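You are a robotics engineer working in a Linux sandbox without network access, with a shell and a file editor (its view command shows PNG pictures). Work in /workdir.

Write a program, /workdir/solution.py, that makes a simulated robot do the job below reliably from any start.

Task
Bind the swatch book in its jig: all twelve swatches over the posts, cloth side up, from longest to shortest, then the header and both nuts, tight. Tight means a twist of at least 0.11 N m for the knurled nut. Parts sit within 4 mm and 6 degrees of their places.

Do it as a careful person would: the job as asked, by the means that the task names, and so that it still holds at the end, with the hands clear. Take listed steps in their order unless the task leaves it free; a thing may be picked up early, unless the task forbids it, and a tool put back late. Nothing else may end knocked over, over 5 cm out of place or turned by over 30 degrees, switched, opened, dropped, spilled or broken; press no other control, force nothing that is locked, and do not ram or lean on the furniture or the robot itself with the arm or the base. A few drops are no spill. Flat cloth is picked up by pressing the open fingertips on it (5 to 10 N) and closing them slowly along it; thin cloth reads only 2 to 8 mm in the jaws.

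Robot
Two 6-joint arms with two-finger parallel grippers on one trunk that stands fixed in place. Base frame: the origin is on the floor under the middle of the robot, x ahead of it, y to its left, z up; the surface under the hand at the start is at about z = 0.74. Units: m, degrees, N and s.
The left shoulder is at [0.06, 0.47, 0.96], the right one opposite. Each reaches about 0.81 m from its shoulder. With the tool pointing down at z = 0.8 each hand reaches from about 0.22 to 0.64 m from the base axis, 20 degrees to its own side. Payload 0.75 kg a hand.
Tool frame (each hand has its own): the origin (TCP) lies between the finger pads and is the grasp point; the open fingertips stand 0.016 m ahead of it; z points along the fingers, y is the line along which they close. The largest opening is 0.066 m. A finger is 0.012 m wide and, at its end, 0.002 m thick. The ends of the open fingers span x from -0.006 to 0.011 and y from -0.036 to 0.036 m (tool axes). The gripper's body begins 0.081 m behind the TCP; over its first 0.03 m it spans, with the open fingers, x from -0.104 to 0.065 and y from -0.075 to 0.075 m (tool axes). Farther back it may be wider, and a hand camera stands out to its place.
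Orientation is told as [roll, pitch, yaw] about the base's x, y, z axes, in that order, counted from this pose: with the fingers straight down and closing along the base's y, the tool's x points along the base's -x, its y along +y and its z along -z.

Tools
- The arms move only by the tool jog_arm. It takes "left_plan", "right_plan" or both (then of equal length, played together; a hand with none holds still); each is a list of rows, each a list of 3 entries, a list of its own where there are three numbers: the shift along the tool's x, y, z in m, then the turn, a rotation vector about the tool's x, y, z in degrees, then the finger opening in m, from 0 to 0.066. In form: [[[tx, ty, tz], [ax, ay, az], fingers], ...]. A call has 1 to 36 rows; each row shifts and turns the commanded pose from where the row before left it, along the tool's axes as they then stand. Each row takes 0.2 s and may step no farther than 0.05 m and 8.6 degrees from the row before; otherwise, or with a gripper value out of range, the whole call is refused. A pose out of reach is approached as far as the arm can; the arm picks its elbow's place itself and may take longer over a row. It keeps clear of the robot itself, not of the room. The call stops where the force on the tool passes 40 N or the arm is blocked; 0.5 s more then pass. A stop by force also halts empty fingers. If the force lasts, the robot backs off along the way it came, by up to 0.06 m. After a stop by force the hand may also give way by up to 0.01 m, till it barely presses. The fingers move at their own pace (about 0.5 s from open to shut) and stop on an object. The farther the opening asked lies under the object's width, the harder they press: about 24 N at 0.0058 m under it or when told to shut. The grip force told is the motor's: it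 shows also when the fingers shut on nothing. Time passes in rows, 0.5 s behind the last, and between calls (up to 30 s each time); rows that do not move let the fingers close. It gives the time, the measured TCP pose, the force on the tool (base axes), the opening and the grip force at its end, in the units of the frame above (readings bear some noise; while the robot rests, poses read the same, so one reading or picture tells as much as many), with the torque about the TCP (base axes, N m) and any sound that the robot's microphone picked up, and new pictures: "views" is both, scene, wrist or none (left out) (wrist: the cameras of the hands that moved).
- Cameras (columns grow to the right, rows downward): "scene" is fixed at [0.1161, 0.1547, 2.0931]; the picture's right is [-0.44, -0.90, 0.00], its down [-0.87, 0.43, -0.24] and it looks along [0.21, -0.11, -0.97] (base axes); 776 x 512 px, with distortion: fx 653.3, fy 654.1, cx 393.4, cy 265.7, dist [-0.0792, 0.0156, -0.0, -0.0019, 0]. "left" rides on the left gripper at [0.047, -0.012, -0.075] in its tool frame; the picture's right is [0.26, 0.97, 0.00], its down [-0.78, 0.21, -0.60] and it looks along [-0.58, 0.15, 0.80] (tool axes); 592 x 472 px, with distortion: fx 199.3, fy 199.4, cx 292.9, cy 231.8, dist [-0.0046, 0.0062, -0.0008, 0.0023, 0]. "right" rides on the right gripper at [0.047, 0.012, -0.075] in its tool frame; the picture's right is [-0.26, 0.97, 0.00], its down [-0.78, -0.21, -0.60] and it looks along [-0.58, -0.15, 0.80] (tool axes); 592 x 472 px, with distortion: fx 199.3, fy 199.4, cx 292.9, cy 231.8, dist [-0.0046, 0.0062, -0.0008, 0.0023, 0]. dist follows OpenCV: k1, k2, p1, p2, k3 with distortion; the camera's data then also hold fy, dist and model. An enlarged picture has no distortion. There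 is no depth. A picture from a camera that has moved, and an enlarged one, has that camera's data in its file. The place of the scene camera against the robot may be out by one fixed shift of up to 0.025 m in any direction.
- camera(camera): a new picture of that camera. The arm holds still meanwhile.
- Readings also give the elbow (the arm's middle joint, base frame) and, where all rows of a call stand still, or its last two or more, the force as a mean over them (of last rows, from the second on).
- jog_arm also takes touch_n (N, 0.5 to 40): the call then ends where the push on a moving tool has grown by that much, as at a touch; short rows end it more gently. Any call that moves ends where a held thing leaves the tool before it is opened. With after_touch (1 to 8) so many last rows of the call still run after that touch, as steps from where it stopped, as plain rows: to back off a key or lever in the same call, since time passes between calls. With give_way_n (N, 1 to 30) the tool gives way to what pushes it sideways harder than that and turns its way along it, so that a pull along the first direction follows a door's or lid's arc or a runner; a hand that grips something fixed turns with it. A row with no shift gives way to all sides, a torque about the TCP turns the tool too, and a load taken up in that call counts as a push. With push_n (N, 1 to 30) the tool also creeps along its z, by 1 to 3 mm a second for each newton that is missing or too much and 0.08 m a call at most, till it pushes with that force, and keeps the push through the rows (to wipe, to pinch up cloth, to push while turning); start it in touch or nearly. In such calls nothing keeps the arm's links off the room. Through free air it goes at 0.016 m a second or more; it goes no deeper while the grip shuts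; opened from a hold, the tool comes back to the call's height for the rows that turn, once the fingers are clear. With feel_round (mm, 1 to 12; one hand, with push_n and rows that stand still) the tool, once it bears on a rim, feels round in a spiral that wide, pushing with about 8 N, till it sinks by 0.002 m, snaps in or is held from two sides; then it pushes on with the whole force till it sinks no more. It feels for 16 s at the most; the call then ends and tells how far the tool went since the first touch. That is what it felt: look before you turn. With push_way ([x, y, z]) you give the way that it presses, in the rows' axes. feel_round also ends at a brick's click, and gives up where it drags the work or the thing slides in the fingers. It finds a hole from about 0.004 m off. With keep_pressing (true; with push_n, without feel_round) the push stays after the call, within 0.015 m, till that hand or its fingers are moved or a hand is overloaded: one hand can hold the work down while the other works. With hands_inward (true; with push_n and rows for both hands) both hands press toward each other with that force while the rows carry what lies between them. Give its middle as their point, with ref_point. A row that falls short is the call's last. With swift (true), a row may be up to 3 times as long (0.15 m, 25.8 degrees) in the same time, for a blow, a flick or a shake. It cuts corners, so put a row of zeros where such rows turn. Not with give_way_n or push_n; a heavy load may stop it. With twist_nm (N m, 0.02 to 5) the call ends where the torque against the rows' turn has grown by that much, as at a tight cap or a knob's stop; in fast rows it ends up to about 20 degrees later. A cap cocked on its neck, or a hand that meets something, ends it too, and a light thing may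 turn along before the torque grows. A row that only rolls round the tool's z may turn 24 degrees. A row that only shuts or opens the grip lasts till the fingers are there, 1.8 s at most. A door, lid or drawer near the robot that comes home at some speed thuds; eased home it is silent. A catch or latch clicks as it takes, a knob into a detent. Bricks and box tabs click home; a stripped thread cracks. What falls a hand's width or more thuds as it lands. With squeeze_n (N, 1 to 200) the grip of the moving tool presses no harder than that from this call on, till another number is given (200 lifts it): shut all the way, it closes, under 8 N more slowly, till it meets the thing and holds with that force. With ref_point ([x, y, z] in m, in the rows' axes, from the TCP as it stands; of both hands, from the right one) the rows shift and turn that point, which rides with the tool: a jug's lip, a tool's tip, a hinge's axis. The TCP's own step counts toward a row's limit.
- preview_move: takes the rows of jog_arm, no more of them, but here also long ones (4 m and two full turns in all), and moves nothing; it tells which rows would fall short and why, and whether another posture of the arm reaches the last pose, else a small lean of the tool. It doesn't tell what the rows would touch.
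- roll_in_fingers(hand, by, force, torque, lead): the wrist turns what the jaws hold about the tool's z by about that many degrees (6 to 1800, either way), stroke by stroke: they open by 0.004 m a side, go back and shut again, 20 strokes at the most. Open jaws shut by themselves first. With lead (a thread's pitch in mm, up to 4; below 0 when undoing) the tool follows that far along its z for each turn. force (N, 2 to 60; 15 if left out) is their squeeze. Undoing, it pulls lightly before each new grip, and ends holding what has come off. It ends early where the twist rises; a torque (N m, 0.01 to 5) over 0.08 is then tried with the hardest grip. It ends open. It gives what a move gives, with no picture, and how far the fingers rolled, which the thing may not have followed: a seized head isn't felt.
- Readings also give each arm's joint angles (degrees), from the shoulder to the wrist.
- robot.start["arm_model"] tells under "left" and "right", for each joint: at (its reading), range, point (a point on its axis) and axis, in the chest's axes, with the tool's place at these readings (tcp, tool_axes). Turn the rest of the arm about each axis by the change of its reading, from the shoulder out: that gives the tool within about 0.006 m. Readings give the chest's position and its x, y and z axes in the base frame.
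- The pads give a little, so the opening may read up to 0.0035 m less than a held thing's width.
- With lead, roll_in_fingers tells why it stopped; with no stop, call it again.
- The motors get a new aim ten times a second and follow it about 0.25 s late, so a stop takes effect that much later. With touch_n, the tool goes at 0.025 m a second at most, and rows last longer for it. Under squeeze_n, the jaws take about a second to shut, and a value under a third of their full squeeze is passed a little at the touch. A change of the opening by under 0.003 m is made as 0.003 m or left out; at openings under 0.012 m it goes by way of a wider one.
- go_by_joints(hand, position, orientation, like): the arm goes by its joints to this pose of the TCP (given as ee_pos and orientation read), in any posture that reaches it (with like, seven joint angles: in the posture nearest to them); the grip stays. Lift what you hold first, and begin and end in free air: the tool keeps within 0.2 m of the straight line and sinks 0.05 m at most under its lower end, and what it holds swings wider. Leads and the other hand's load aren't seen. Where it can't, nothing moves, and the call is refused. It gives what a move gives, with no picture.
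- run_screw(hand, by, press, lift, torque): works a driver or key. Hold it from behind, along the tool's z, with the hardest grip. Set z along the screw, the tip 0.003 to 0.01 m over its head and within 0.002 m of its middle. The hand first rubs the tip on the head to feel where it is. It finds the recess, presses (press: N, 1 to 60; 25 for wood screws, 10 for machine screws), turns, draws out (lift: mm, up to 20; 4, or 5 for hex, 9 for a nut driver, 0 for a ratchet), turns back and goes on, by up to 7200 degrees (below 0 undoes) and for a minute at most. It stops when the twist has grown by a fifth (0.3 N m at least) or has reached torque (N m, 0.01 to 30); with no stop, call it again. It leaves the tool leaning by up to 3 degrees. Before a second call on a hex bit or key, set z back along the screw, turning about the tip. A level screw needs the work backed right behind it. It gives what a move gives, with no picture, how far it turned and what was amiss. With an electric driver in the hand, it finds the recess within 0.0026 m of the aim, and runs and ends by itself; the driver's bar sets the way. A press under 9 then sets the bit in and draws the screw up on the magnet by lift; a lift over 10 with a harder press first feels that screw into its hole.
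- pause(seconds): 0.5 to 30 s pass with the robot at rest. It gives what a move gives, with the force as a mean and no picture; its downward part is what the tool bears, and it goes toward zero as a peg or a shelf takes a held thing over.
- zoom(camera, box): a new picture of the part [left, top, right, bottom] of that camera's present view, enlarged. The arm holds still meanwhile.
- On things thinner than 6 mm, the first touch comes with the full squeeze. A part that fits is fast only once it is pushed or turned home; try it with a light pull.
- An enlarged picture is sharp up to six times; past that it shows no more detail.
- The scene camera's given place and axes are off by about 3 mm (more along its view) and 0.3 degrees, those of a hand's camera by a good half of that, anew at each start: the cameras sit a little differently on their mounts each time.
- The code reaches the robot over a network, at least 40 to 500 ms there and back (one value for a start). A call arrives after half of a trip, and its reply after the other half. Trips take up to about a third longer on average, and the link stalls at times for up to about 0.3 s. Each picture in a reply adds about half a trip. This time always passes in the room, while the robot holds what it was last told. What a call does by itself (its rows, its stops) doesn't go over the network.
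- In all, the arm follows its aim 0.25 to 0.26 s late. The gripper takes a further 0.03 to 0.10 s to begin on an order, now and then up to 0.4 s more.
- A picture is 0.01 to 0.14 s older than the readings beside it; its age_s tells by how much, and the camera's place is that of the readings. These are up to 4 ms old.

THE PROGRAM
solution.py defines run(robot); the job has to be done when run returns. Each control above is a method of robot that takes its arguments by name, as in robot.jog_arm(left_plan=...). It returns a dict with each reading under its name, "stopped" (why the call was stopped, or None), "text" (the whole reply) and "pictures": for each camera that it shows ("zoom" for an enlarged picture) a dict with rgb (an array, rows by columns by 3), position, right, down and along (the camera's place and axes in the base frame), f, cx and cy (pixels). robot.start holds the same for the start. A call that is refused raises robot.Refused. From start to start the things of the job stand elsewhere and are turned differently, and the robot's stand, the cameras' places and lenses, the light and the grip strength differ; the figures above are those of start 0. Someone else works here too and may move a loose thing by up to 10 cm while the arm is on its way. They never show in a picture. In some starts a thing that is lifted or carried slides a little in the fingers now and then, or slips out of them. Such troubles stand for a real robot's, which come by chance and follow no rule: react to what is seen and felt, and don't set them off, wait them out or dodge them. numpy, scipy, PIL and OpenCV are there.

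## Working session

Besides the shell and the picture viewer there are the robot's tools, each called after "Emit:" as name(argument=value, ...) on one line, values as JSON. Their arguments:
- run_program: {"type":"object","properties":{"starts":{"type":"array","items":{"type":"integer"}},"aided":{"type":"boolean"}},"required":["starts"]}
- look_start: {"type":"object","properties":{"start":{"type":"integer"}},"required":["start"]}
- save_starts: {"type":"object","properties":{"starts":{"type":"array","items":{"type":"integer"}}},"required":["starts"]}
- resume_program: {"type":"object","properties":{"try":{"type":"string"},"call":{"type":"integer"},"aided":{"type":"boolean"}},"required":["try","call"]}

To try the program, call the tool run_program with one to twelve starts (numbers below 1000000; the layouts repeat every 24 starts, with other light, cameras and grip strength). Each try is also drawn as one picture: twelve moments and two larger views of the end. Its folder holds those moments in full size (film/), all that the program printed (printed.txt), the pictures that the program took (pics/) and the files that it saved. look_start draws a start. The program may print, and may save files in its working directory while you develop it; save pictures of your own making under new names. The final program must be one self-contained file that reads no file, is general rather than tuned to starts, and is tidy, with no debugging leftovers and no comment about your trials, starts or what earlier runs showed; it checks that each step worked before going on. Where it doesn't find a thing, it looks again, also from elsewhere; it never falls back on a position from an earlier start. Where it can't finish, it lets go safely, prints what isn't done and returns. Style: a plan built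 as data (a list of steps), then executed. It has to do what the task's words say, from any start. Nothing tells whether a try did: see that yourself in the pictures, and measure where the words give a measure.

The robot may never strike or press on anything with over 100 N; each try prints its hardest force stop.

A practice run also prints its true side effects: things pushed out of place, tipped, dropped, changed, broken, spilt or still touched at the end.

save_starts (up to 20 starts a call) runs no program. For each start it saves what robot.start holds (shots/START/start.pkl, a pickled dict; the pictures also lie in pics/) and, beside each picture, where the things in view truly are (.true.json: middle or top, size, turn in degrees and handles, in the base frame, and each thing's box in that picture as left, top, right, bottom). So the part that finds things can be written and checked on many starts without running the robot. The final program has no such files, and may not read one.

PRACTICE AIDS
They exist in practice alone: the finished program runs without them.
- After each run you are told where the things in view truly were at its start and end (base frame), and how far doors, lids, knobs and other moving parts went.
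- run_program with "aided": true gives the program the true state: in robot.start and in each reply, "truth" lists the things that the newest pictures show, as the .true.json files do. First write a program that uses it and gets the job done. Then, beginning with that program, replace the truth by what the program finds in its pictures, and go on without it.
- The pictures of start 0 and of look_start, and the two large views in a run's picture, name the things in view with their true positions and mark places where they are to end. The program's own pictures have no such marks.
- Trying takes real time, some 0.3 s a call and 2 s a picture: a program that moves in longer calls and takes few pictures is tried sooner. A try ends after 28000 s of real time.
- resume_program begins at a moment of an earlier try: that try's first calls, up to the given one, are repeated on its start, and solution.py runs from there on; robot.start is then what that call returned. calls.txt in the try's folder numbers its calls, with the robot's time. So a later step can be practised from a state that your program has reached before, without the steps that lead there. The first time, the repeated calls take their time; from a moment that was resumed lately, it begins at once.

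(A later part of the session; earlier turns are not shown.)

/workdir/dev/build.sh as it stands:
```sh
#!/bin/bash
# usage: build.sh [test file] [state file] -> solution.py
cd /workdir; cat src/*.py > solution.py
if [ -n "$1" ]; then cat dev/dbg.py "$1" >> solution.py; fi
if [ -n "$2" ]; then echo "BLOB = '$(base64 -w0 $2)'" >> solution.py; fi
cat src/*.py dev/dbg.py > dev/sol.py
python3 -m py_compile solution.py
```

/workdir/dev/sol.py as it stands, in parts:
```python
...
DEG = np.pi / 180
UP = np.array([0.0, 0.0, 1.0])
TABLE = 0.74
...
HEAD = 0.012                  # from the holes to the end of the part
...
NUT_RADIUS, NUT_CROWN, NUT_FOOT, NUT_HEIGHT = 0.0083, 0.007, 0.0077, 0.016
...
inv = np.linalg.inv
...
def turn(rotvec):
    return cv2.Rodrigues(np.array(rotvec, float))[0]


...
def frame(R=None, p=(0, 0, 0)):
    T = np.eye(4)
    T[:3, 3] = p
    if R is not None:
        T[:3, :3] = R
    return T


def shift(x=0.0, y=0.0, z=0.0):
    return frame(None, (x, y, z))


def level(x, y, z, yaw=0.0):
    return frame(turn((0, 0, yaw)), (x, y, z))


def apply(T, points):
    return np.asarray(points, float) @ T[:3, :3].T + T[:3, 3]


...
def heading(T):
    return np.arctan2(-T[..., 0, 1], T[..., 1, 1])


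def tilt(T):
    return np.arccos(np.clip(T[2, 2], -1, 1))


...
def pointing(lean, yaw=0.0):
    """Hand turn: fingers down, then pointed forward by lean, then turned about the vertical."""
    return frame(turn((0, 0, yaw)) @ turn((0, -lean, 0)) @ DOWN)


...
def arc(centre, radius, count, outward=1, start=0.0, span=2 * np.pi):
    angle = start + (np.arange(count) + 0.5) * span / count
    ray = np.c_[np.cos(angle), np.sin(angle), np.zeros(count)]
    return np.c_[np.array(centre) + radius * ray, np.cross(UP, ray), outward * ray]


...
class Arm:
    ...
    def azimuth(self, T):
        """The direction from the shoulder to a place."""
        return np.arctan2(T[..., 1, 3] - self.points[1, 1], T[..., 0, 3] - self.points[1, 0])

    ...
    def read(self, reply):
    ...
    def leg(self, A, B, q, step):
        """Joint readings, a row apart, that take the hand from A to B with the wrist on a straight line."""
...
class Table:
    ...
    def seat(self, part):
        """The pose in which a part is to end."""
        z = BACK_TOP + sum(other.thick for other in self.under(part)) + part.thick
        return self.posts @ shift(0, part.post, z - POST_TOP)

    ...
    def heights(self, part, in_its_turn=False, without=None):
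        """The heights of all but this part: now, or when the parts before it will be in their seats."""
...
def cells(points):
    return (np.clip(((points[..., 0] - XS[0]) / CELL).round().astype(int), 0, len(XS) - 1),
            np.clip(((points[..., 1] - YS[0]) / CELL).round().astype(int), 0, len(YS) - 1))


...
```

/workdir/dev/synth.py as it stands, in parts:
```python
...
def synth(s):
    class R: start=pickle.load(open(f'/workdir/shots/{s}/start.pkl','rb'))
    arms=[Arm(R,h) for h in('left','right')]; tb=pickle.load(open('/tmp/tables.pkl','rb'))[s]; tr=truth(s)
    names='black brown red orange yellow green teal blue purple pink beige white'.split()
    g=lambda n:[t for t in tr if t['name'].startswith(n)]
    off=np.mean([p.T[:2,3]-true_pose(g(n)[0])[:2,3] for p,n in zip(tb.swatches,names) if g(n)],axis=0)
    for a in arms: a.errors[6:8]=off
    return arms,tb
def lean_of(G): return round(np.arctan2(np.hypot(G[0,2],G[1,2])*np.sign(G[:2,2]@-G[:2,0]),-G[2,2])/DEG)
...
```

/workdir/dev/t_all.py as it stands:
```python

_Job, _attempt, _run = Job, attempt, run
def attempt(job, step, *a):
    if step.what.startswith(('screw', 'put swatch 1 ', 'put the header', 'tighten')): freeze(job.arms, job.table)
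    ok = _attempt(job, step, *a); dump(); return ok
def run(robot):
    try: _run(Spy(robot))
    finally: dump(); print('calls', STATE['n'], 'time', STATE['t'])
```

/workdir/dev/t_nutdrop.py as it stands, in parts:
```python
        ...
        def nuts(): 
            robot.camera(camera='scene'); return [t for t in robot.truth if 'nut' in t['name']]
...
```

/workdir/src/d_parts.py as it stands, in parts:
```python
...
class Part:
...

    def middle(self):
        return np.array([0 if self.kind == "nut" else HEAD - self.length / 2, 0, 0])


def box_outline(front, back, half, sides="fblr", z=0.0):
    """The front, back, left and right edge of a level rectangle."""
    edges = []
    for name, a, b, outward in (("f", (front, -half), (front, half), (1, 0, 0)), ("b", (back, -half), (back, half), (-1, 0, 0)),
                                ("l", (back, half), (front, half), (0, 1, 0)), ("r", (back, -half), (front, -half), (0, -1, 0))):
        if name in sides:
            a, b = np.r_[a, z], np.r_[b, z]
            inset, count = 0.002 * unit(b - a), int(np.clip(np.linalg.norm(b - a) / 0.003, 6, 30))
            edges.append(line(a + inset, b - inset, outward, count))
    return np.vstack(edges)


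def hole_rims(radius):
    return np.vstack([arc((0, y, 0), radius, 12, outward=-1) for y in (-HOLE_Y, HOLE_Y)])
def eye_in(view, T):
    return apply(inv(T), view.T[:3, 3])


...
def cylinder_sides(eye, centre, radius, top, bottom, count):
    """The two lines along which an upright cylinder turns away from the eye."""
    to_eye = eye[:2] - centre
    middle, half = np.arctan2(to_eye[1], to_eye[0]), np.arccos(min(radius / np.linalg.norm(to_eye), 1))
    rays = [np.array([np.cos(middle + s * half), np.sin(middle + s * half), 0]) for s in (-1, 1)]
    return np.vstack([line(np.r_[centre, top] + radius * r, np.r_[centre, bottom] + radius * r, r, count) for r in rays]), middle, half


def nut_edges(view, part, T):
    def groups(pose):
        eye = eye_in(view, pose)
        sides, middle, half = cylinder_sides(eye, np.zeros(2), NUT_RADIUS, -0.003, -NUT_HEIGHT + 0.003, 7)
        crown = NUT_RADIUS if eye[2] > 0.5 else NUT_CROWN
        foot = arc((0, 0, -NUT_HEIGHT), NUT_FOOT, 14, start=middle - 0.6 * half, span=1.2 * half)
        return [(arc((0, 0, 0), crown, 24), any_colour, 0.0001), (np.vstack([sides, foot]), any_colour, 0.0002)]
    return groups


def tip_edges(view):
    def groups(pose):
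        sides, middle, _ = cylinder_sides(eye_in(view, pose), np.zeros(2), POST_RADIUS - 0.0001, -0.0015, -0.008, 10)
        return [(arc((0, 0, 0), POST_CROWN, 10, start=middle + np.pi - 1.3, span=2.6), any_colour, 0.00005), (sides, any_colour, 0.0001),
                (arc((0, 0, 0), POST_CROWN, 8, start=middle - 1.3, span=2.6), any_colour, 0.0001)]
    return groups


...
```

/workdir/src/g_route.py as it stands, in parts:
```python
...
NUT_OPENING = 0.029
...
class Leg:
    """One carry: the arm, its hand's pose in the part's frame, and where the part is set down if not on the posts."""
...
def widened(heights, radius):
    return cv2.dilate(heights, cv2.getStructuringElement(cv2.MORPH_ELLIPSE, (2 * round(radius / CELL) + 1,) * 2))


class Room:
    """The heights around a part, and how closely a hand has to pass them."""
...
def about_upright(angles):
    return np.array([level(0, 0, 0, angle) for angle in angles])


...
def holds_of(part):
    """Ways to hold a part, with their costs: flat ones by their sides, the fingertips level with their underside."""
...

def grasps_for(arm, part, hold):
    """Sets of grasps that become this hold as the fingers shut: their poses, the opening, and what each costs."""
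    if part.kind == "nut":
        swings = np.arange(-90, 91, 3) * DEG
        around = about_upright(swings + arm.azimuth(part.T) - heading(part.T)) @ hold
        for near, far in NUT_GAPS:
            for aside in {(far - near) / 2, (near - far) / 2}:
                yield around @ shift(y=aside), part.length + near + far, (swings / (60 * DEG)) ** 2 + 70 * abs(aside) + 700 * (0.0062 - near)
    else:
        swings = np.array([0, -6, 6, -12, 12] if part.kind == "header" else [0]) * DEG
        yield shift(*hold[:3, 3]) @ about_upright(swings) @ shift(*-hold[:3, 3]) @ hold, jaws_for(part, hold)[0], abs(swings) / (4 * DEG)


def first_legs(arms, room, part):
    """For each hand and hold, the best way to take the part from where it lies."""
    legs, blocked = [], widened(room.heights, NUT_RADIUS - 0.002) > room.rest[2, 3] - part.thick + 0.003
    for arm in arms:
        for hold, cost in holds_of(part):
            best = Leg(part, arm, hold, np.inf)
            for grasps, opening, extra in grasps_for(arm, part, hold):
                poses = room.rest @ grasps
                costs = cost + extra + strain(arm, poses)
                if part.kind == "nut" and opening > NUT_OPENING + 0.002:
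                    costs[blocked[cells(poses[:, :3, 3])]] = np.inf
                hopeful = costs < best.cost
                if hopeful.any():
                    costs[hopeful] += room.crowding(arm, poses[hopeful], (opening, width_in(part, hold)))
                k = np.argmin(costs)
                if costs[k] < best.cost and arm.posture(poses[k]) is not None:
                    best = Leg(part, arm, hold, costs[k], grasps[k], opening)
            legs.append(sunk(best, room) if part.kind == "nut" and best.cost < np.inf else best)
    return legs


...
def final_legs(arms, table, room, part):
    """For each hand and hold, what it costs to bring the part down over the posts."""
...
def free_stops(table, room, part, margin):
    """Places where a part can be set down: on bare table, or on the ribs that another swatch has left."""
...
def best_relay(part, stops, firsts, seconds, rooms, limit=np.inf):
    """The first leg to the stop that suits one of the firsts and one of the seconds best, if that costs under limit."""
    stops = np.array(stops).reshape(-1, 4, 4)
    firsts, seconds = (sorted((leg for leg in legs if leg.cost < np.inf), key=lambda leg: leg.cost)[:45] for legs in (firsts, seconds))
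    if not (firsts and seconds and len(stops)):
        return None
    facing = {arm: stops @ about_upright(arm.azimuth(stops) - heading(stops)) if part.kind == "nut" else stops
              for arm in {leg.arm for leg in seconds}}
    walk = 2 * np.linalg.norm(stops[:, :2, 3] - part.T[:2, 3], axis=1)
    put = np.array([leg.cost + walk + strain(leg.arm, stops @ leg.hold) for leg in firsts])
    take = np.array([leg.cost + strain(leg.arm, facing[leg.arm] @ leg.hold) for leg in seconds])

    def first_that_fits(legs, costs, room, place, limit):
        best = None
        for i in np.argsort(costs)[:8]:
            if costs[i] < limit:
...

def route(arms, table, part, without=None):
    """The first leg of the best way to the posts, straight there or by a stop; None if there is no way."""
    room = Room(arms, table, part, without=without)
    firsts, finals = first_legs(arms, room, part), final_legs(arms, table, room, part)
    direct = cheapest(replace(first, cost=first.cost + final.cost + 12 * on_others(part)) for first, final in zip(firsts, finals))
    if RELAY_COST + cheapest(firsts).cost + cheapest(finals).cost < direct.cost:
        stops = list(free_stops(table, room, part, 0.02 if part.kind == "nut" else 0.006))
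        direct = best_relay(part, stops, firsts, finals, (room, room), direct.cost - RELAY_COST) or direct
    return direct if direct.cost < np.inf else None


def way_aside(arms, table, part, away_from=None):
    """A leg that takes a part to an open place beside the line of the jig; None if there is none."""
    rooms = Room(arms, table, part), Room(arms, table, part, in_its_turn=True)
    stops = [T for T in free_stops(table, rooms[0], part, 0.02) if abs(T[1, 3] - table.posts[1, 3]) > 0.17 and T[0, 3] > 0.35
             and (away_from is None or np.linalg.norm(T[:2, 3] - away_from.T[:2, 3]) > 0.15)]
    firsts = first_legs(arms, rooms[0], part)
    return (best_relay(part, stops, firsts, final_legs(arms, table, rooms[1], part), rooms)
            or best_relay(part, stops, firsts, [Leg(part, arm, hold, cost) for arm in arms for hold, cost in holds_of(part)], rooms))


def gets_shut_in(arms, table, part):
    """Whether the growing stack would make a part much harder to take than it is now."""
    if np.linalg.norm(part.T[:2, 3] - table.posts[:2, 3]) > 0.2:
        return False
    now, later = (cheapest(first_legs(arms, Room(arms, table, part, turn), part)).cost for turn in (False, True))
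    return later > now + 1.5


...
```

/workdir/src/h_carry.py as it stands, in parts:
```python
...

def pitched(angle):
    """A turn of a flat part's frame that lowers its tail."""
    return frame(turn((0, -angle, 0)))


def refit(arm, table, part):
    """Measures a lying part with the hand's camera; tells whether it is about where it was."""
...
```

Emit:
run_program(starts=[101,103,112], aided=true)

```text
start 101: the program crashed; ended at 149 s after 83 calls; force stops 0; side effects: wbook nut0 is still touched; picture: runs/033_start101/film.png
truly, at the start (base frame, m): black swatch middle [0.395, -0.122, 0.756], turned -93.0 degrees; brown swatch middle [0.35, 0.339, 0.756], turned -76.0 degrees; red swatch middle [0.391, -0.21, 0.756], turned -93.0 degrees; orange swatch middle [0.371, 0.253, 0.756], turned -76.0 degrees; yellow swatch middle [0.387, -0.298, 0.756], turned -93.0 degrees; green swatch middle [0.391, 0.168, 0.756], turned -76.0 degrees; teal swatch middle [0.566, -0.218, 0.756], turned -93.0 degrees; blue swatch middle [0.54, 0.295, 0.756], turned -76.0 degrees; purple swatch middle [0.57, -0.13, 0.756], turned -93.0 degrees; pink swatch middle [0.562, -0.306, 0.756], turned -93.0 degrees; beige swatch middle [0.52, 0.38, 0.756], turned -76.0 degrees; white swatch middle [0.561, 0.209, 0.756], turned -76.0 degrees; book header middle [0.309, 0.069, 0.745], turned 103.0 degrees; knurled nut middle [0.647, -0.117, 0.748], turned -154.0 degrees; knurled nut middle [0.627, 0.12, 0.748], turned 97.0 degrees; swatch book back middle [0.452, 0.02, 0.791], turned -90.0 degrees
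truly, at the end (base frame, m): black swatch middle [0.395, -0.122, 0.756], turned -93.0 degrees; brown swatch middle [0.35, 0.339, 0.756], turned -76.0 degrees; red swatch middle [0.391, -0.21, 0.756], turned -93.0 degrees; orange swatch middle [0.371, 0.253, 0.756], turned -76.0 degrees; yellow swatch middle [0.387, -0.298, 0.756], turned -93.0 degrees; green swatch middle [0.391, 0.168, 0.756], turned -76.0 degrees; teal swatch middle [0.566, -0.218, 0.756], turned -93.0 degrees; blue swatch middle [0.54, 0.295, 0.756], turned -76.0 degrees; purple swatch middle [0.57, -0.13, 0.756], turned -93.0 degrees; pink swatch middle [0.562, -0.306, 0.756], turned -93.0 degrees; beige swatch middle [0.52, 0.38, 0.756], turned -76.0 degrees; white swatch middle [0.561, 0.209, 0.756], turned -76.0 degrees; book header middle [0.309, 0.069, 0.745], turned 103.0 degrees; knurled nut middle [0.645, -0.117, 0.774], turned -154.0 degrees; knurled nut middle [0.587, 0.121, 0.748], turned 86.0 degrees; ribbed board middle [0.479, -0.214, 0.747], turned -93.0 degrees
Traceback (most recent call last):
  File "solution.py", line 2278, in run
    arm.move(arm.pulled_in(raised(arm.pose, TRAVEL)), raised(T, TRAVEL), T)
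    ~~~~~~~~^^^^^^^^^^^^^^^^^^^^^^^^^^^^^^^^^^^^^^^^^^^^^^^^^^^^^^^^^^^^^^^
  File "solution.py", line 529, in move
    path += self.leg(last, T, path[-1] if path else self.q, step)
            ~~~~~~~~^^^^^^^^^^^^^^^^^^^^^^^^^^^^^^^^^^^^^^^^^^^^^
  File "solution.py", line 523, in leg
    raise Trouble("the joints do not allow a move")
<run_path>.Trouble: the joints do not allow a move

start 103: the program crashed; ended at 127 s after 64 calls; force stops 0; side effects: wbook nut0 is still touched; wbook nut0 does not stay where it was left; picture: runs/033_start103/film.png
truly, at the start (base frame, m): black swatch middle [0.373, -0.094, 0.756], turned -102.0 degrees; brown swatch middle [0.342, 0.332, 0.756], turned -84.0 degrees; red swatch middle [0.355, -0.18, 0.756], turned -102.0 degrees; orange swatch middle [0.351, 0.245, 0.756], turned -84.0 degrees; yellow swatch middle [0.336, -0.266, 0.756], turned -102.0 degrees; green swatch middle [0.36, 0.157, 0.756], turned -84.0 degrees; teal swatch middle [0.526, -0.217, 0.756], turned -102.0 degrees; blue swatch middle [0.525, 0.263, 0.756], turned -84.0 degrees; purple swatch middle [0.544, -0.131, 0.756], turned -102.0 degrees; pink swatch middle [0.507, -0.303, 0.756], turned -102.0 degrees; beige swatch middle [0.516, 0.35, 0.756], turned -84.0 degrees; white swatch middle [0.534, 0.175, 0.756], turned -84.0 degrees; book header middle [0.294, 0.011, 0.745], turned 99.0 degrees; knurled nut middle [0.669, 0.357, 0.748], turned 85.0 degrees; knurled nut middle [0.662, -0.212, 0.748], turned -111.0 degrees; swatch book back middle [0.452, 0.02, 0.791], turned -90.0 degrees
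truly, at the end (base frame, m): black swatch middle [0.373, -0.094, 0.756], turned -102.0 degrees; brown swatch middle [0.342, 0.332, 0.756], turned -84.0 degrees; red swatch middle [0.355, -0.18, 0.756], turned -102.0 degrees; orange swatch middle [0.351, 0.245, 0.756], turned -84.0 degrees; yellow swatch middle [0.336, -0.266, 0.756], turned -102.0 degrees; green swatch middle [0.36, 0.157, 0.756], turned -84.0 degrees; teal swatch middle [0.526, -0.217, 0.756], turned -102.0 degrees; blue swatch middle [0.525, 0.263, 0.756], turned -84.0 degrees; purple swatch middle [0.544, -0.131, 0.756], turned -102.0 degrees; pink swatch middle [0.507, -0.303, 0.756], turned -102.0 degrees; beige swatch middle [0.516, 0.35, 0.756], turned -84.0 degrees; white swatch middle [0.534, 0.175, 0.756], turned -84.0 degrees; book header middle [0.294, 0.011, 0.745], turned 99.0 degrees; knurled nut middle [0.688, 0.351, 0.861], turned 91.0 degrees; knurled nut middle [0.662, -0.212, 0.748], turned -111.0 degrees; ribbed board middle [0.438, 0.254, 0.747], turned -84.0 degrees
Traceback (most recent call last):
  File "solution.py", line 2278, in run
    arm.move(arm.pulled_in(raised(arm.pose, TRAVEL)), raised(T, TRAVEL), T)
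    ~~~~~~~~^^^^^^^^^^^^^^^^^^^^^^^^^^^^^^^^^^^^^^^^^^^^^^^^^^^^^^^^^^^^^^^
  File "solution.py", line 531, in move
    self.follow(path, free, **options)
    ~~~~~~~~~~~^^^^^^^^^^^^^^^^^^^^^^^
  File "solution.py", line 547, in follow
    self.play([self.chain(q)[0] for q in aims], **options)
    ~~~~~~~~~^^^^^^^^^^^^^^^^^^^^^^^^^^^^^^^^^^^^^^^^^^^^^
  File "solution.py", line 580, in play
    raise Stopped(self.reply["stopped"] or "a pose is out of reach")
<run_path>.Stopped: a pose is out of reach

start 112: the program crashed; ended at 105 s after 63 calls; force stops 0; side effects: wbook nut1 is still touched; picture: runs/033_start112/film.png
truly, at the start (base frame, m): black swatch middle [0.35, -0.125, 0.756], turned -88.0 degrees; brown swatch middle [0.397, 0.346, 0.756], turned -110.0 degrees; red swatch middle [0.352, -0.213, 0.756], turned -88.0 degrees; orange swatch middle [0.366, 0.263, 0.756], turned -110.0 degrees; yellow swatch middle [0.355, -0.301, 0.756], turned -88.0 degrees; green swatch middle [0.336, 0.181, 0.756], turned -110.0 degrees; teal swatch middle [0.527, -0.208, 0.756], turned -88.0 degrees; blue swatch middle [0.53, 0.203, 0.756], turned -110.0 degrees; purple swatch middle [0.525, -0.12, 0.756], turned -88.0 degrees; pink swatch middle [0.53, -0.296, 0.756], turned -88.0 degrees; beige swatch middle [0.561, 0.286, 0.756], turned -110.0 degrees; white swatch middle [0.5, 0.12, 0.756], turned -110.0 degrees; book header middle [0.298, 0.006, 0.745], turned -165.0 degrees; knurled nut middle [0.638, -0.202, 0.748], turned -126.0 degrees; knurled nut middle [0.628, 0.198, 0.748], turned -98.0 degrees; ribbed board middle [0.44, -0.211, 0.747], turned -88.0 degrees
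truly, at the end (base frame, m): black swatch middle [0.35, -0.125, 0.756], turned -88.0 degrees; brown swatch middle [0.397, 0.346, 0.756], turned -110.0 degrees; red swatch middle [0.352, -0.213, 0.756], turned -88.0 degrees; orange swatch middle [0.366, 0.263, 0.756], turned -110.0 degrees; yellow swatch middle [0.355, -0.301, 0.756], turned -88.0 degrees; green swatch middle [0.336, 0.181, 0.756], turned -110.0 degrees; teal swatch middle [0.527, -0.208, 0.756], turned -88.0 degrees; blue swatch middle [0.53, 0.203, 0.756], turned -110.0 degrees; purple swatch middle [0.525, -0.12, 0.756], turned -88.0 degrees; pink swatch middle [0.53, -0.296, 0.756], turned -88.0 degrees; beige swatch middle [0.561, 0.286, 0.756], turned -110.0 degrees; white swatch middle [0.5, 0.12, 0.756], turned -110.0 degrees; book header middle [0.298, 0.006, 0.745], turned -165.0 degrees; knurled nut middle [0.638, -0.202, 0.748], turned -126.0 degrees; knurled nut middle [0.628, 0.201, 0.776], turned -98.0 degrees; ribbed board middle [0.448, 0.233, 0.747], turned -110.0 degrees
Traceback (most recent call last):
  File "solution.py", line 2278, in run
    arm.move(arm.pulled_in(raised(arm.pose, TRAVEL)), raised(T, TRAVEL), T)
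    ~~~~~~~~^^^^^^^^^^^^^^^^^^^^^^^^^^^^^^^^^^^^^^^^^^^^^^^^^^^^^^^^^^^^^^^
  File "solution.py", line 529, in move
    path += self.leg(last, T, path[-1] if path else self.q, step)
            ~~~~~~~~^^^^^^^^^^^^^^^^^^^^^^^^^^^^^^^^^^^^^^^^^^^^^
  File "solution.py", line 523, in leg
    raise Trouble("the joints do not allow a move")
<run_path>.Trouble: the joints do not allow a move
```

```bash
cd /workdir; python3 - <<'EOF'
p='src/d_parts.py'; s=open(p).read()
s=s.replace('''    def middle(self):
        return np.array([0 if self.kind == "nut" else HEAD - self.length / 2, 0, 0])
''','''    def middle(self):
        return np.array([0 if self.kind == "nut" else HEAD - self.length / 2, 0, 0])

    def toppled(self):
        return self.kind == "nut" and tilt(self.T) > 45 * DEG


def pitched(angle):
    """A turn of a part's frame that lowers its tail."""
    return frame(turn((0, -angle, 0)))


def nut_at(T, lying, yaw=0.0):
    """The pose of a nut with the same middle as at T, turned by yaw: standing, or lying with its foot toward its heading."""
    middle = apply(T, (0, 0, -NUT_HEIGHT / 2))
    return level(*middle, heading(T) + yaw) @ pitched(90 * DEG * lying) @ shift(z=NUT_HEIGHT / 2)
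''')
old=s[s.index("def nut_edges("):s.index("def tip_edges(")]
new='''def nut_edges(view, part, T):
    """The rim of its top, and its sides with the rim of its foot; of a face that is turned away only the near part."""
    def groups(pose):
        eye = eye_in(view, pose)
        sides, middle, half = cylinder_sides(eye, np.zeros(2), NUT_RADIUS, -0.003, -NUT_HEIGHT + 0.003, 7)

        def rim(z, radius, count, faced):
            reach = np.pi if faced else 0.6 * half
            edges = arc((0, 0, z), radius, count, start=middle - reach, span=2 * reach)
            return edges if faced else np.c_[edges[:, :6], np.tile(UP if z == 0 else -UP, (count, 1))]
        top = rim(0, NUT_RADIUS if eye[2] > 0.5 else NUT_CROWN, 24, eye[2] > 0.005)
        foot = rim(-NUT_HEIGHT, NUT_FOOT, 14, eye[2] < -NUT_HEIGHT - 0.005)
        return [(top, any_colour, 0.0001), (np.vstack([sides, foot]), any_colour, 0.0002)]
    return groups


'''
new=new.replace('''            edges = arc((0, 0, z), radius, count, start=middle - reach, span=2 * reach)
            return edges if faced else np.c_[edges[:, :6], np.tile(UP if z == 0 else -UP, (count, 1))]
''','''            return arc((0, 0, z), radius, count, start=middle - reach, span=2 * reach)
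''')
s=s.replace(old,new)
open(p,'w').write(s)

p='src/h_carry.py'; s=open(p).read()
s=s.replace('''def pitched(angle):
    """A turn of a flat part's frame that lowers its tail."""
    return frame(turn((0, -angle, 0)))


''','')
open(p,'w').write(s)

p='src/g_route.py'; s=open(p).read()
s=s.replace('''def grasps_for(arm, part, hold):
    """Sets of grasps that become this hold as the fingers shut: their poses, the opening, and what each costs."""
    if part.kind == "nut":
''','''def side_holds(leans):
    """Ways to hold a toppled nut, the fingers at these angles to its axis and the camera on either side."""
    return [(shift(z=-NUT_HEIGHT / 2) @ pointing(way * lean * DEG, yaw) @ shift(z=0.003), 0.0)
            for lean in leans for way, yaw in ((-1, 0), (1, np.pi))]


def grasps_for(arm, part, hold):
    """Sets of grasps that become this hold as the fingers shut: their poses, the opening, and what each costs."""
    if part.toppled():
        swings = np.array([0, -8, 8, -16, 16]) * DEG
        around = np.array([inv(part.T) @ nut_at(part.T, True, swing) for swing in swings])
        yield around @ hold, NUT_OPENING, abs(swings) / (6 * DEG)
    elif part.kind == "nut":
''')
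s=s.replace('''def first_legs(arms, room, part):''','''def first_legs(arms, room, part, holds=None):''')
s=s.replace('''        for hold, cost in holds_of(part):
            best = Leg(part, arm, hold, np.inf)''','''        for hold, cost in holds or holds_of(part):
            best = Leg(part, arm, hold, np.inf)''')
s=s.replace('''if part.kind == "nut" and best.cost < np.inf else best)''','''if part.kind == "nut" and not holds and best.cost < np.inf else best)''')
s=s.replace('''    facing = {arm: stops @ about_upright(arm.azimuth(stops) - heading(stops)) if part.kind == "nut" else stops
              for arm in {leg.arm for leg in seconds}}''','''    round_one = part.kind == "nut" and tilt(stops[0]) < DEG
    facing = {arm: stops @ about_upright(arm.azimuth(stops) - heading(stops)) if round_one else stops for arm in {leg.arm for leg in seconds}}''')
s=s.replace('''def route(arms, table, part, without=None):
    """The first leg of the best way to the posts, straight there or by a stop; None if there is no way."""
    room = Room(arms, table, part, without=without)
''','''def way_upright(arms, table, room, part):
    """A leg that stands a toppled nut up by a quarter turn of the hand, or else lays it where that can be done."""
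    stops, steep = list(free_stops(table, room, part, 0.02)), side_holds([36, 38, 40, 50, 52, 54])
    return (best_relay(part, stops, first_legs(arms, room, part, steep), final_legs(arms, table, room, part), (room, room))
            or best_relay(part, [nut_at(T, True) for T in stops], first_legs(arms, room, part, side_holds(range(50, 131, 10))),
                          [Leg(part, arm, hold, cost) for arm in arms for hold, cost in steep], (room, room)))


def route(arms, table, part, without=None):
    """The first leg of the best way to the posts, straight there or by a stop; None if there is no way."""
    room = Room(arms, table, part, without=without)
    if part.toppled():
        return way_upright(arms, table, room, part)
''')
s=s.replace('''    rooms = Room(arms, table, part), Room(arms, table, part, in_its_turn=True)
''','''    rooms = Room(arms, table, part), Room(arms, table, part, in_its_turn=True)
    if part.toppled():
        return way_upright(arms, table, rooms[0], part)
''')
s=s.replace('''    if np.linalg.norm(part.T[:2, 3] - table.posts[:2, 3]) > 0.2:
        return False
''','''    if np.linalg.norm(part.T[:2, 3] - table.posts[:2, 3]) > 0.2 or part.toppled():
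        return part.toppled()
''')
open(p,'w').write(s)
EOF
dev/build.sh dev/t_all.py; cat > dev/synth_lying.py <<'EOF'
import sys; sys.path.insert(0,'/workdir/dev')
from synth import *
def one(k):
    rng=np.random.default_rng(k); s=k%24; arms,tb=synth(s)
    for p in tb.swatches+[tb.header]: p.T=tb.seat(p); p.placed=True
    nut=tb.nuts[0]; h=widened(tb.heights(nut),0.011)
    while True:
        x,y=rng.uniform(.3,.68),tb.posts[1,3]+rng.uniform(-.22,.22)
        if h[cells(np.array([x,y]))]<TABLE+.001 and tb.top[cells(np.array([x,y]))]: break
    yaw=rng.uniform(-180,180); nut.T=nut_at(level(x,y,TABLE+NUT_HEIGHT+.0003,yaw*DEG),True); out=[]; t0=time.time()
    for n in range(3):
        l=route(arms,tb,nut)
        if l is None: out.append('FAIL'); break
        G=nut.T@l.grasp; P=l.stop@l.hold
        out.append('%s %d>%d%s(%.0f)'%(l.arm.name[0],lean_of(G),lean_of(P),'L' if tilt(l.stop)>1 else 'U',l.cost)); nut.T=l.stop
        if not nut.toppled(): break
    return '%d (%.2f %.2f|%.2f %.2f) %d: %s %.0fs'%(s,x,y,x-tb.posts[0,3],y-tb.posts[1,3],yaw,' '.join(out),time.time()-t0)
if __name__=='__main__':
    from multiprocessing import Pool
    cv2.setNumThreads(1)
    for r in Pool(2).imap(one,range(int(sys.argv[1]))): print(r,flush=True)
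EOF
OMP_NUM_THREADS=1 timeout 500 python3 dev/synth_lying.py 30
```

```text
0 (0.54 -0.09|0.02 -0.10) -165: FAIL 1s
1 (0.59 0.14|0.11 0.02) -61: l -38>52U(1) 1s
2 (0.61 -0.16|0.08 -0.18) 36: r -38>52U(4) 1s
3 (0.33 -0.05|-0.20 -0.12) 108: r -38>52U(0) 1s
4 (0.53 0.06|0.06 -0.05) 108: l -10>-10L(3) l -38>52U(0) 2s
5 (0.61 0.16|0.08 0.14) 5: l -38>52U(2) 1s
6 (0.50 -0.00|-0.02 -0.07) -47: FAIL 1s
7 (0.59 -0.10|0.07 -0.12) -71: FAIL 1s
8 (0.63 -0.08|0.10 -0.05) -22: FAIL 1s
9 (0.31 0.04|-0.27 -0.03) -5: l 20>20L(0) r 50>-40U(14) 5s
10 (0.66 -0.07|0.09 -0.13) 118: FAIL 1s
11 (0.66 0.17|0.13 0.05) -47: l -38>52U(0) 1s
12 (0.64 0.22|0.11 0.16) -178: l -30>-30L(0) l -36>54U(0) 2s
13 (0.63 0.18|0.11 0.16) 111: FAIL 1s
14 (0.62 -0.09|0.09 -0.06) 72: r -38>52U(2) 2s
15 (0.57 0.05|0.05 -0.07) -15: FAIL 1s
16 (0.34 -0.05|-0.20 -0.07) 43: r 20>20L(0) r -38>52U(1) 4s
17 (0.33 0.34|-0.24 0.22) 119: FAIL 1s
18 (0.54 -0.00|0.08 0.03) -8: FAIL 1s
19 (0.60 0.09|0.11 0.02) -67: l -38>52U(0) 2s
20 (0.32 0.15|-0.21 0.14) 112: l -38>52U(4) 3s
21 (0.60 0.12|0.06 0.05) 75: l 30>30L(5) l 50>-40U(2) 3s
22 (0.33 0.14|-0.24 0.07) -14: l 40>40L(0) l -38>52U(1) 4s
23 (0.46 0.06|-0.12 -0.07) -157: FAIL 1s
0 (0.63 -0.17|0.11 -0.18) 87: r -38>52U(5) 1s
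1 (0.59 0.31|0.12 0.18) -52: l -10>-10L(6) l -38>52U(0) 2s
2 (0.33 0.11|-0.21 0.09) 112: l -36>54U(2) 2s
3 (0.35 -0.01|-0.18 -0.08) 155: r -36>54U(1) 1s
4 (0.62 0.29|0.15 0.17) 95: l -40>-40L(0) l -36>54U(0) 2s
5 (0.32 0.02|-0.20 0.00) 6: r 52>-38U(2) 2s
```

```bash
cd /workdir; python3 - <<'EOF'
p='src/g_route.py'; s=open(p).read()
i=s.index("def side_holds("); j=s.index("def grasps_for(")
s=s[:i]+'''def toppled_holds(leans, yaws):
    """Ways to hold a nut that lies on its side: by its flanks, or by its ends."""
    return [(shift(z=-NUT_HEIGHT / 2) @ pitched(-90 * DEG) @ pointing(lean * DEG, yaw * DEG) @ shift(z=0.003), 0.0) for lean in leans for yaw in yaws]


'''+s[j:]
s=s.replace("swings = np.array([0, -8, 8, -16, 16]) * DEG\n        around = np.array([inv(part.T)","swings = np.arange(-24, 25, 6) * DEG\n        around = np.array([inv(part.T)")
s=s.replace("yield around @ hold, NUT_OPENING, abs(swings) / (6 * DEG)","yield around @ hold, NUT_OPENING, (swings / (10 * DEG)) ** 2")
s=s.replace('''    stops, steep = list(free_stops(table, room, part, 0.02)), side_holds([36, 38, 40, 50, 52, 54])
''','''    stops = list(free_stops(table, room, part, 0.02))
    steep, any_way = toppled_holds((50, 52, 54), [0]) + toppled_holds((-36, -38, -40), [180]), toppled_holds(range(-10, 51, 10), (0, 90, 180, 270))
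''')
s=s.replace("first_legs(arms, room, part, side_holds(range(50, 131, 10))),","first_legs(arms, room, part, any_way),")
open(p,'w').write(s)
EOF
dev/build.sh dev/t_all.py; OMP_NUM_THREADS=1 timeout 550 python3 dev/synth_lying.py 48 | awk '/FAIL/{print} !/FAIL/{n++; if ($0 ~ /L\(/) m++} END{print n, "ok", m, "by two"}'
```

```text
10 (0.66 -0.07|0.09 -0.13) 118: FAIL 1s
15 (0.57 0.05|0.05 -0.07) -15: FAIL 1s
6 (0.64 0.02|0.12 -0.05) -7: FAIL 1s
12 (0.64 0.02|0.11 -0.04) 65: FAIL 1s
19 (0.59 -0.03|0.10 -0.10) -28: FAIL 1s
23 (0.67 0.05|0.09 -0.08) -107: FAIL 1s
42 ok 26 by two
```

```bash
cd /workdir; ls; wc -l src/*.py; cat dev/build.sh; cat dev/t_all.py; cat dev/dbg.py
```

```text
__pycache__
dev
pics
runs
shots
solution.py
src
start0
   118 src/a_geometry.py
   199 src/b_view.py
   318 src/c_arm.py
   321 src/d_parts.py
   275 src/e_survey.py
   102 src/f_calibrate.py
   312 src/g_route.py
   254 src/h_carry.py
   156 src/i_nuts.py
   183 src/j_job.py
  2238 total
#!/bin/bash
# usage: build.sh [test file] [state file] -> solution.py
cd /workdir; cat src/*.py > solution.py
if [ -n "$1" ]; then cat dev/dbg.py "$1" >> solution.py; fi
if [ -n "$2" ]; then echo "BLOB = '$(base64 -w0 $2)'" >> solution.py; fi
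cat src/*.py dev/dbg.py > dev/sol.py
python3 -m py_compile solution.py

_Job, _attempt, _run = Job, attempt, run
def attempt(job, step, *a):
    if step.what.startswith(('screw', 'put swatch 1 ', 'put the header', 'tighten')): freeze(job.arms, job.table)
    ok = _attempt(job, step, *a); dump(); return ok
def run(robot):
    try: _run(Spy(robot))
    finally: dump(); print('calls', STATE['n'], 'time', STATE['t'])
# ---- development only
import pickle, traceback
np.set_printoptions(precision=4, suppress=True, linewidth=200)
LOG = []; STATE = {'n': 0, 't': 0, 'pics': 0}; FITS = []
NOTES = []
class Spy:
    def __init__(s, robot):
        s._r = robot; s.start = robot.start; s.Refused = robot.Refused; s.truth = robot.start.get('truth')
    def __getattr__(s, name):
        def call(**k):
            r = getattr(s._r, name)(**k); STATE['n'] += 1; STATE['t'] = r.get('time', STATE['t'])
            LOG.append((STATE['n'], name, k, {a: (b if a != 'pictures' else {c: {x: y for x, y in p.items() if x != 'rgb'} for c, p in b.items()}) for a, b in r.items()}))
            STATE['pics'] += len(r.get('pictures') or {})
            if r.get('truth'): s.truth = r['truth']
            if 'heard' in r.get('text', '') or 'sound' in r.get('text', ''): note('SOUND', [l for l in r['text'].split('\n') if 'heard' in l or 'sound' in l])
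            return r
        return call
def note(*a):
    NOTES.append('%d t%.0f ' % (STATE['n'], STATE['t']) + ' '.join(str(x) for x in a))
def dump(**more):
    pickle.dump(LOG, open('log.pkl', 'wb')); open('notes.txt', 'w').write('\n'.join(NOTES) + '\n')
    pickle.dump(FITS, open('fits.pkl', 'wb'))
    if more: pickle.dump(more, open('more.pkl', 'wb'))
def mm(v): return np.round(np.array(v) * 1000, 1)
def show(T): return '%s yaw %.1f tilt %s' % (mm(T[:3, 3]), heading(T) / DEG, np.round(T[:2, 2] / DEG, 1))
def dshow(d): return '%s %s' % (mm(d[:3]), np.round(np.array(d[3:]) / DEG, 1))
def freeze(arms, table):
    import zlib
    A = [{k: v for k, v in a.__dict__.items() if k not in ('robot', 'reply', 'lens', 'held')} for a in arms]
    B = {k: v for k, v in table.__dict__.items() if k not in ('robot', 'swatches', 'header', 'nuts', 'parts', 'overhead')}
    L = [{k: v for k, v in a.lens.__dict__.items() if k not in ('img',)} for a in arms]
    held = [table.parts.index(a.held) if a.held else None for a in arms]
    open('state_%d.bin' % STATE['n'], 'wb').write(zlib.compress(pickle.dumps((A, B, L, held, [p.__dict__ for p in table.parts]))))
def thaw(robot, blob):
    import zlib, base64
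    A, B, L, held, P = pickle.loads(zlib.decompress(base64.b64decode(blob)))
    table = Table(robot); table.__dict__.update(B); arms = []
    for p, d in zip(table.parts, P): p.__dict__.update(d)
    for a, l, h in zip(A, L, held):
        arm = Arm.__new__(Arm); arm.__dict__.update(a); arm.robot = robot
        arm.lens = View.__new__(View); arm.lens.__dict__.update(l); arm.held = None if h is None else table.parts[h]; arms.append(arm)
    return arms, table

def _record(name):
    import zlib
    inner = globals()[name]
    def wrapped(view, part, *a, **k):
        item = dict(n=STATE['n'], pic=STATE['pics'], name=name, T=view.T.copy(), covered=zlib.compress(view.covered.tobytes()), hand=getattr(view, 'hand', None),
                    part=(part.kind, part.name, part.length, part.thick) if isinstance(part, Part) else part, a=a, k=k)
        r = inner(view, part, *a, **k); item['result'] = r.T if isinstance(r, Fit) else r; FITS.append(item)
        return r
    globals()[name] = wrapped
for _n in ('locate', 'fit_posts'):
    if _n in globals(): _record(_n)

def TRUE_NUT(arm):
    L = [t for t in (getattr(arm.robot, 'truth', None) or []) if t['name'].startswith('knurled')]
    L = sorted(L, key=lambda t: np.hypot(t['centre'][0] - arm.pose[0, 3] - .011, t['centre'][1] - arm.pose[1, 3] - .005))
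    return (L[0]['centre'], L[0]['yaw'], L[0]['tilt']) if L else ''
```

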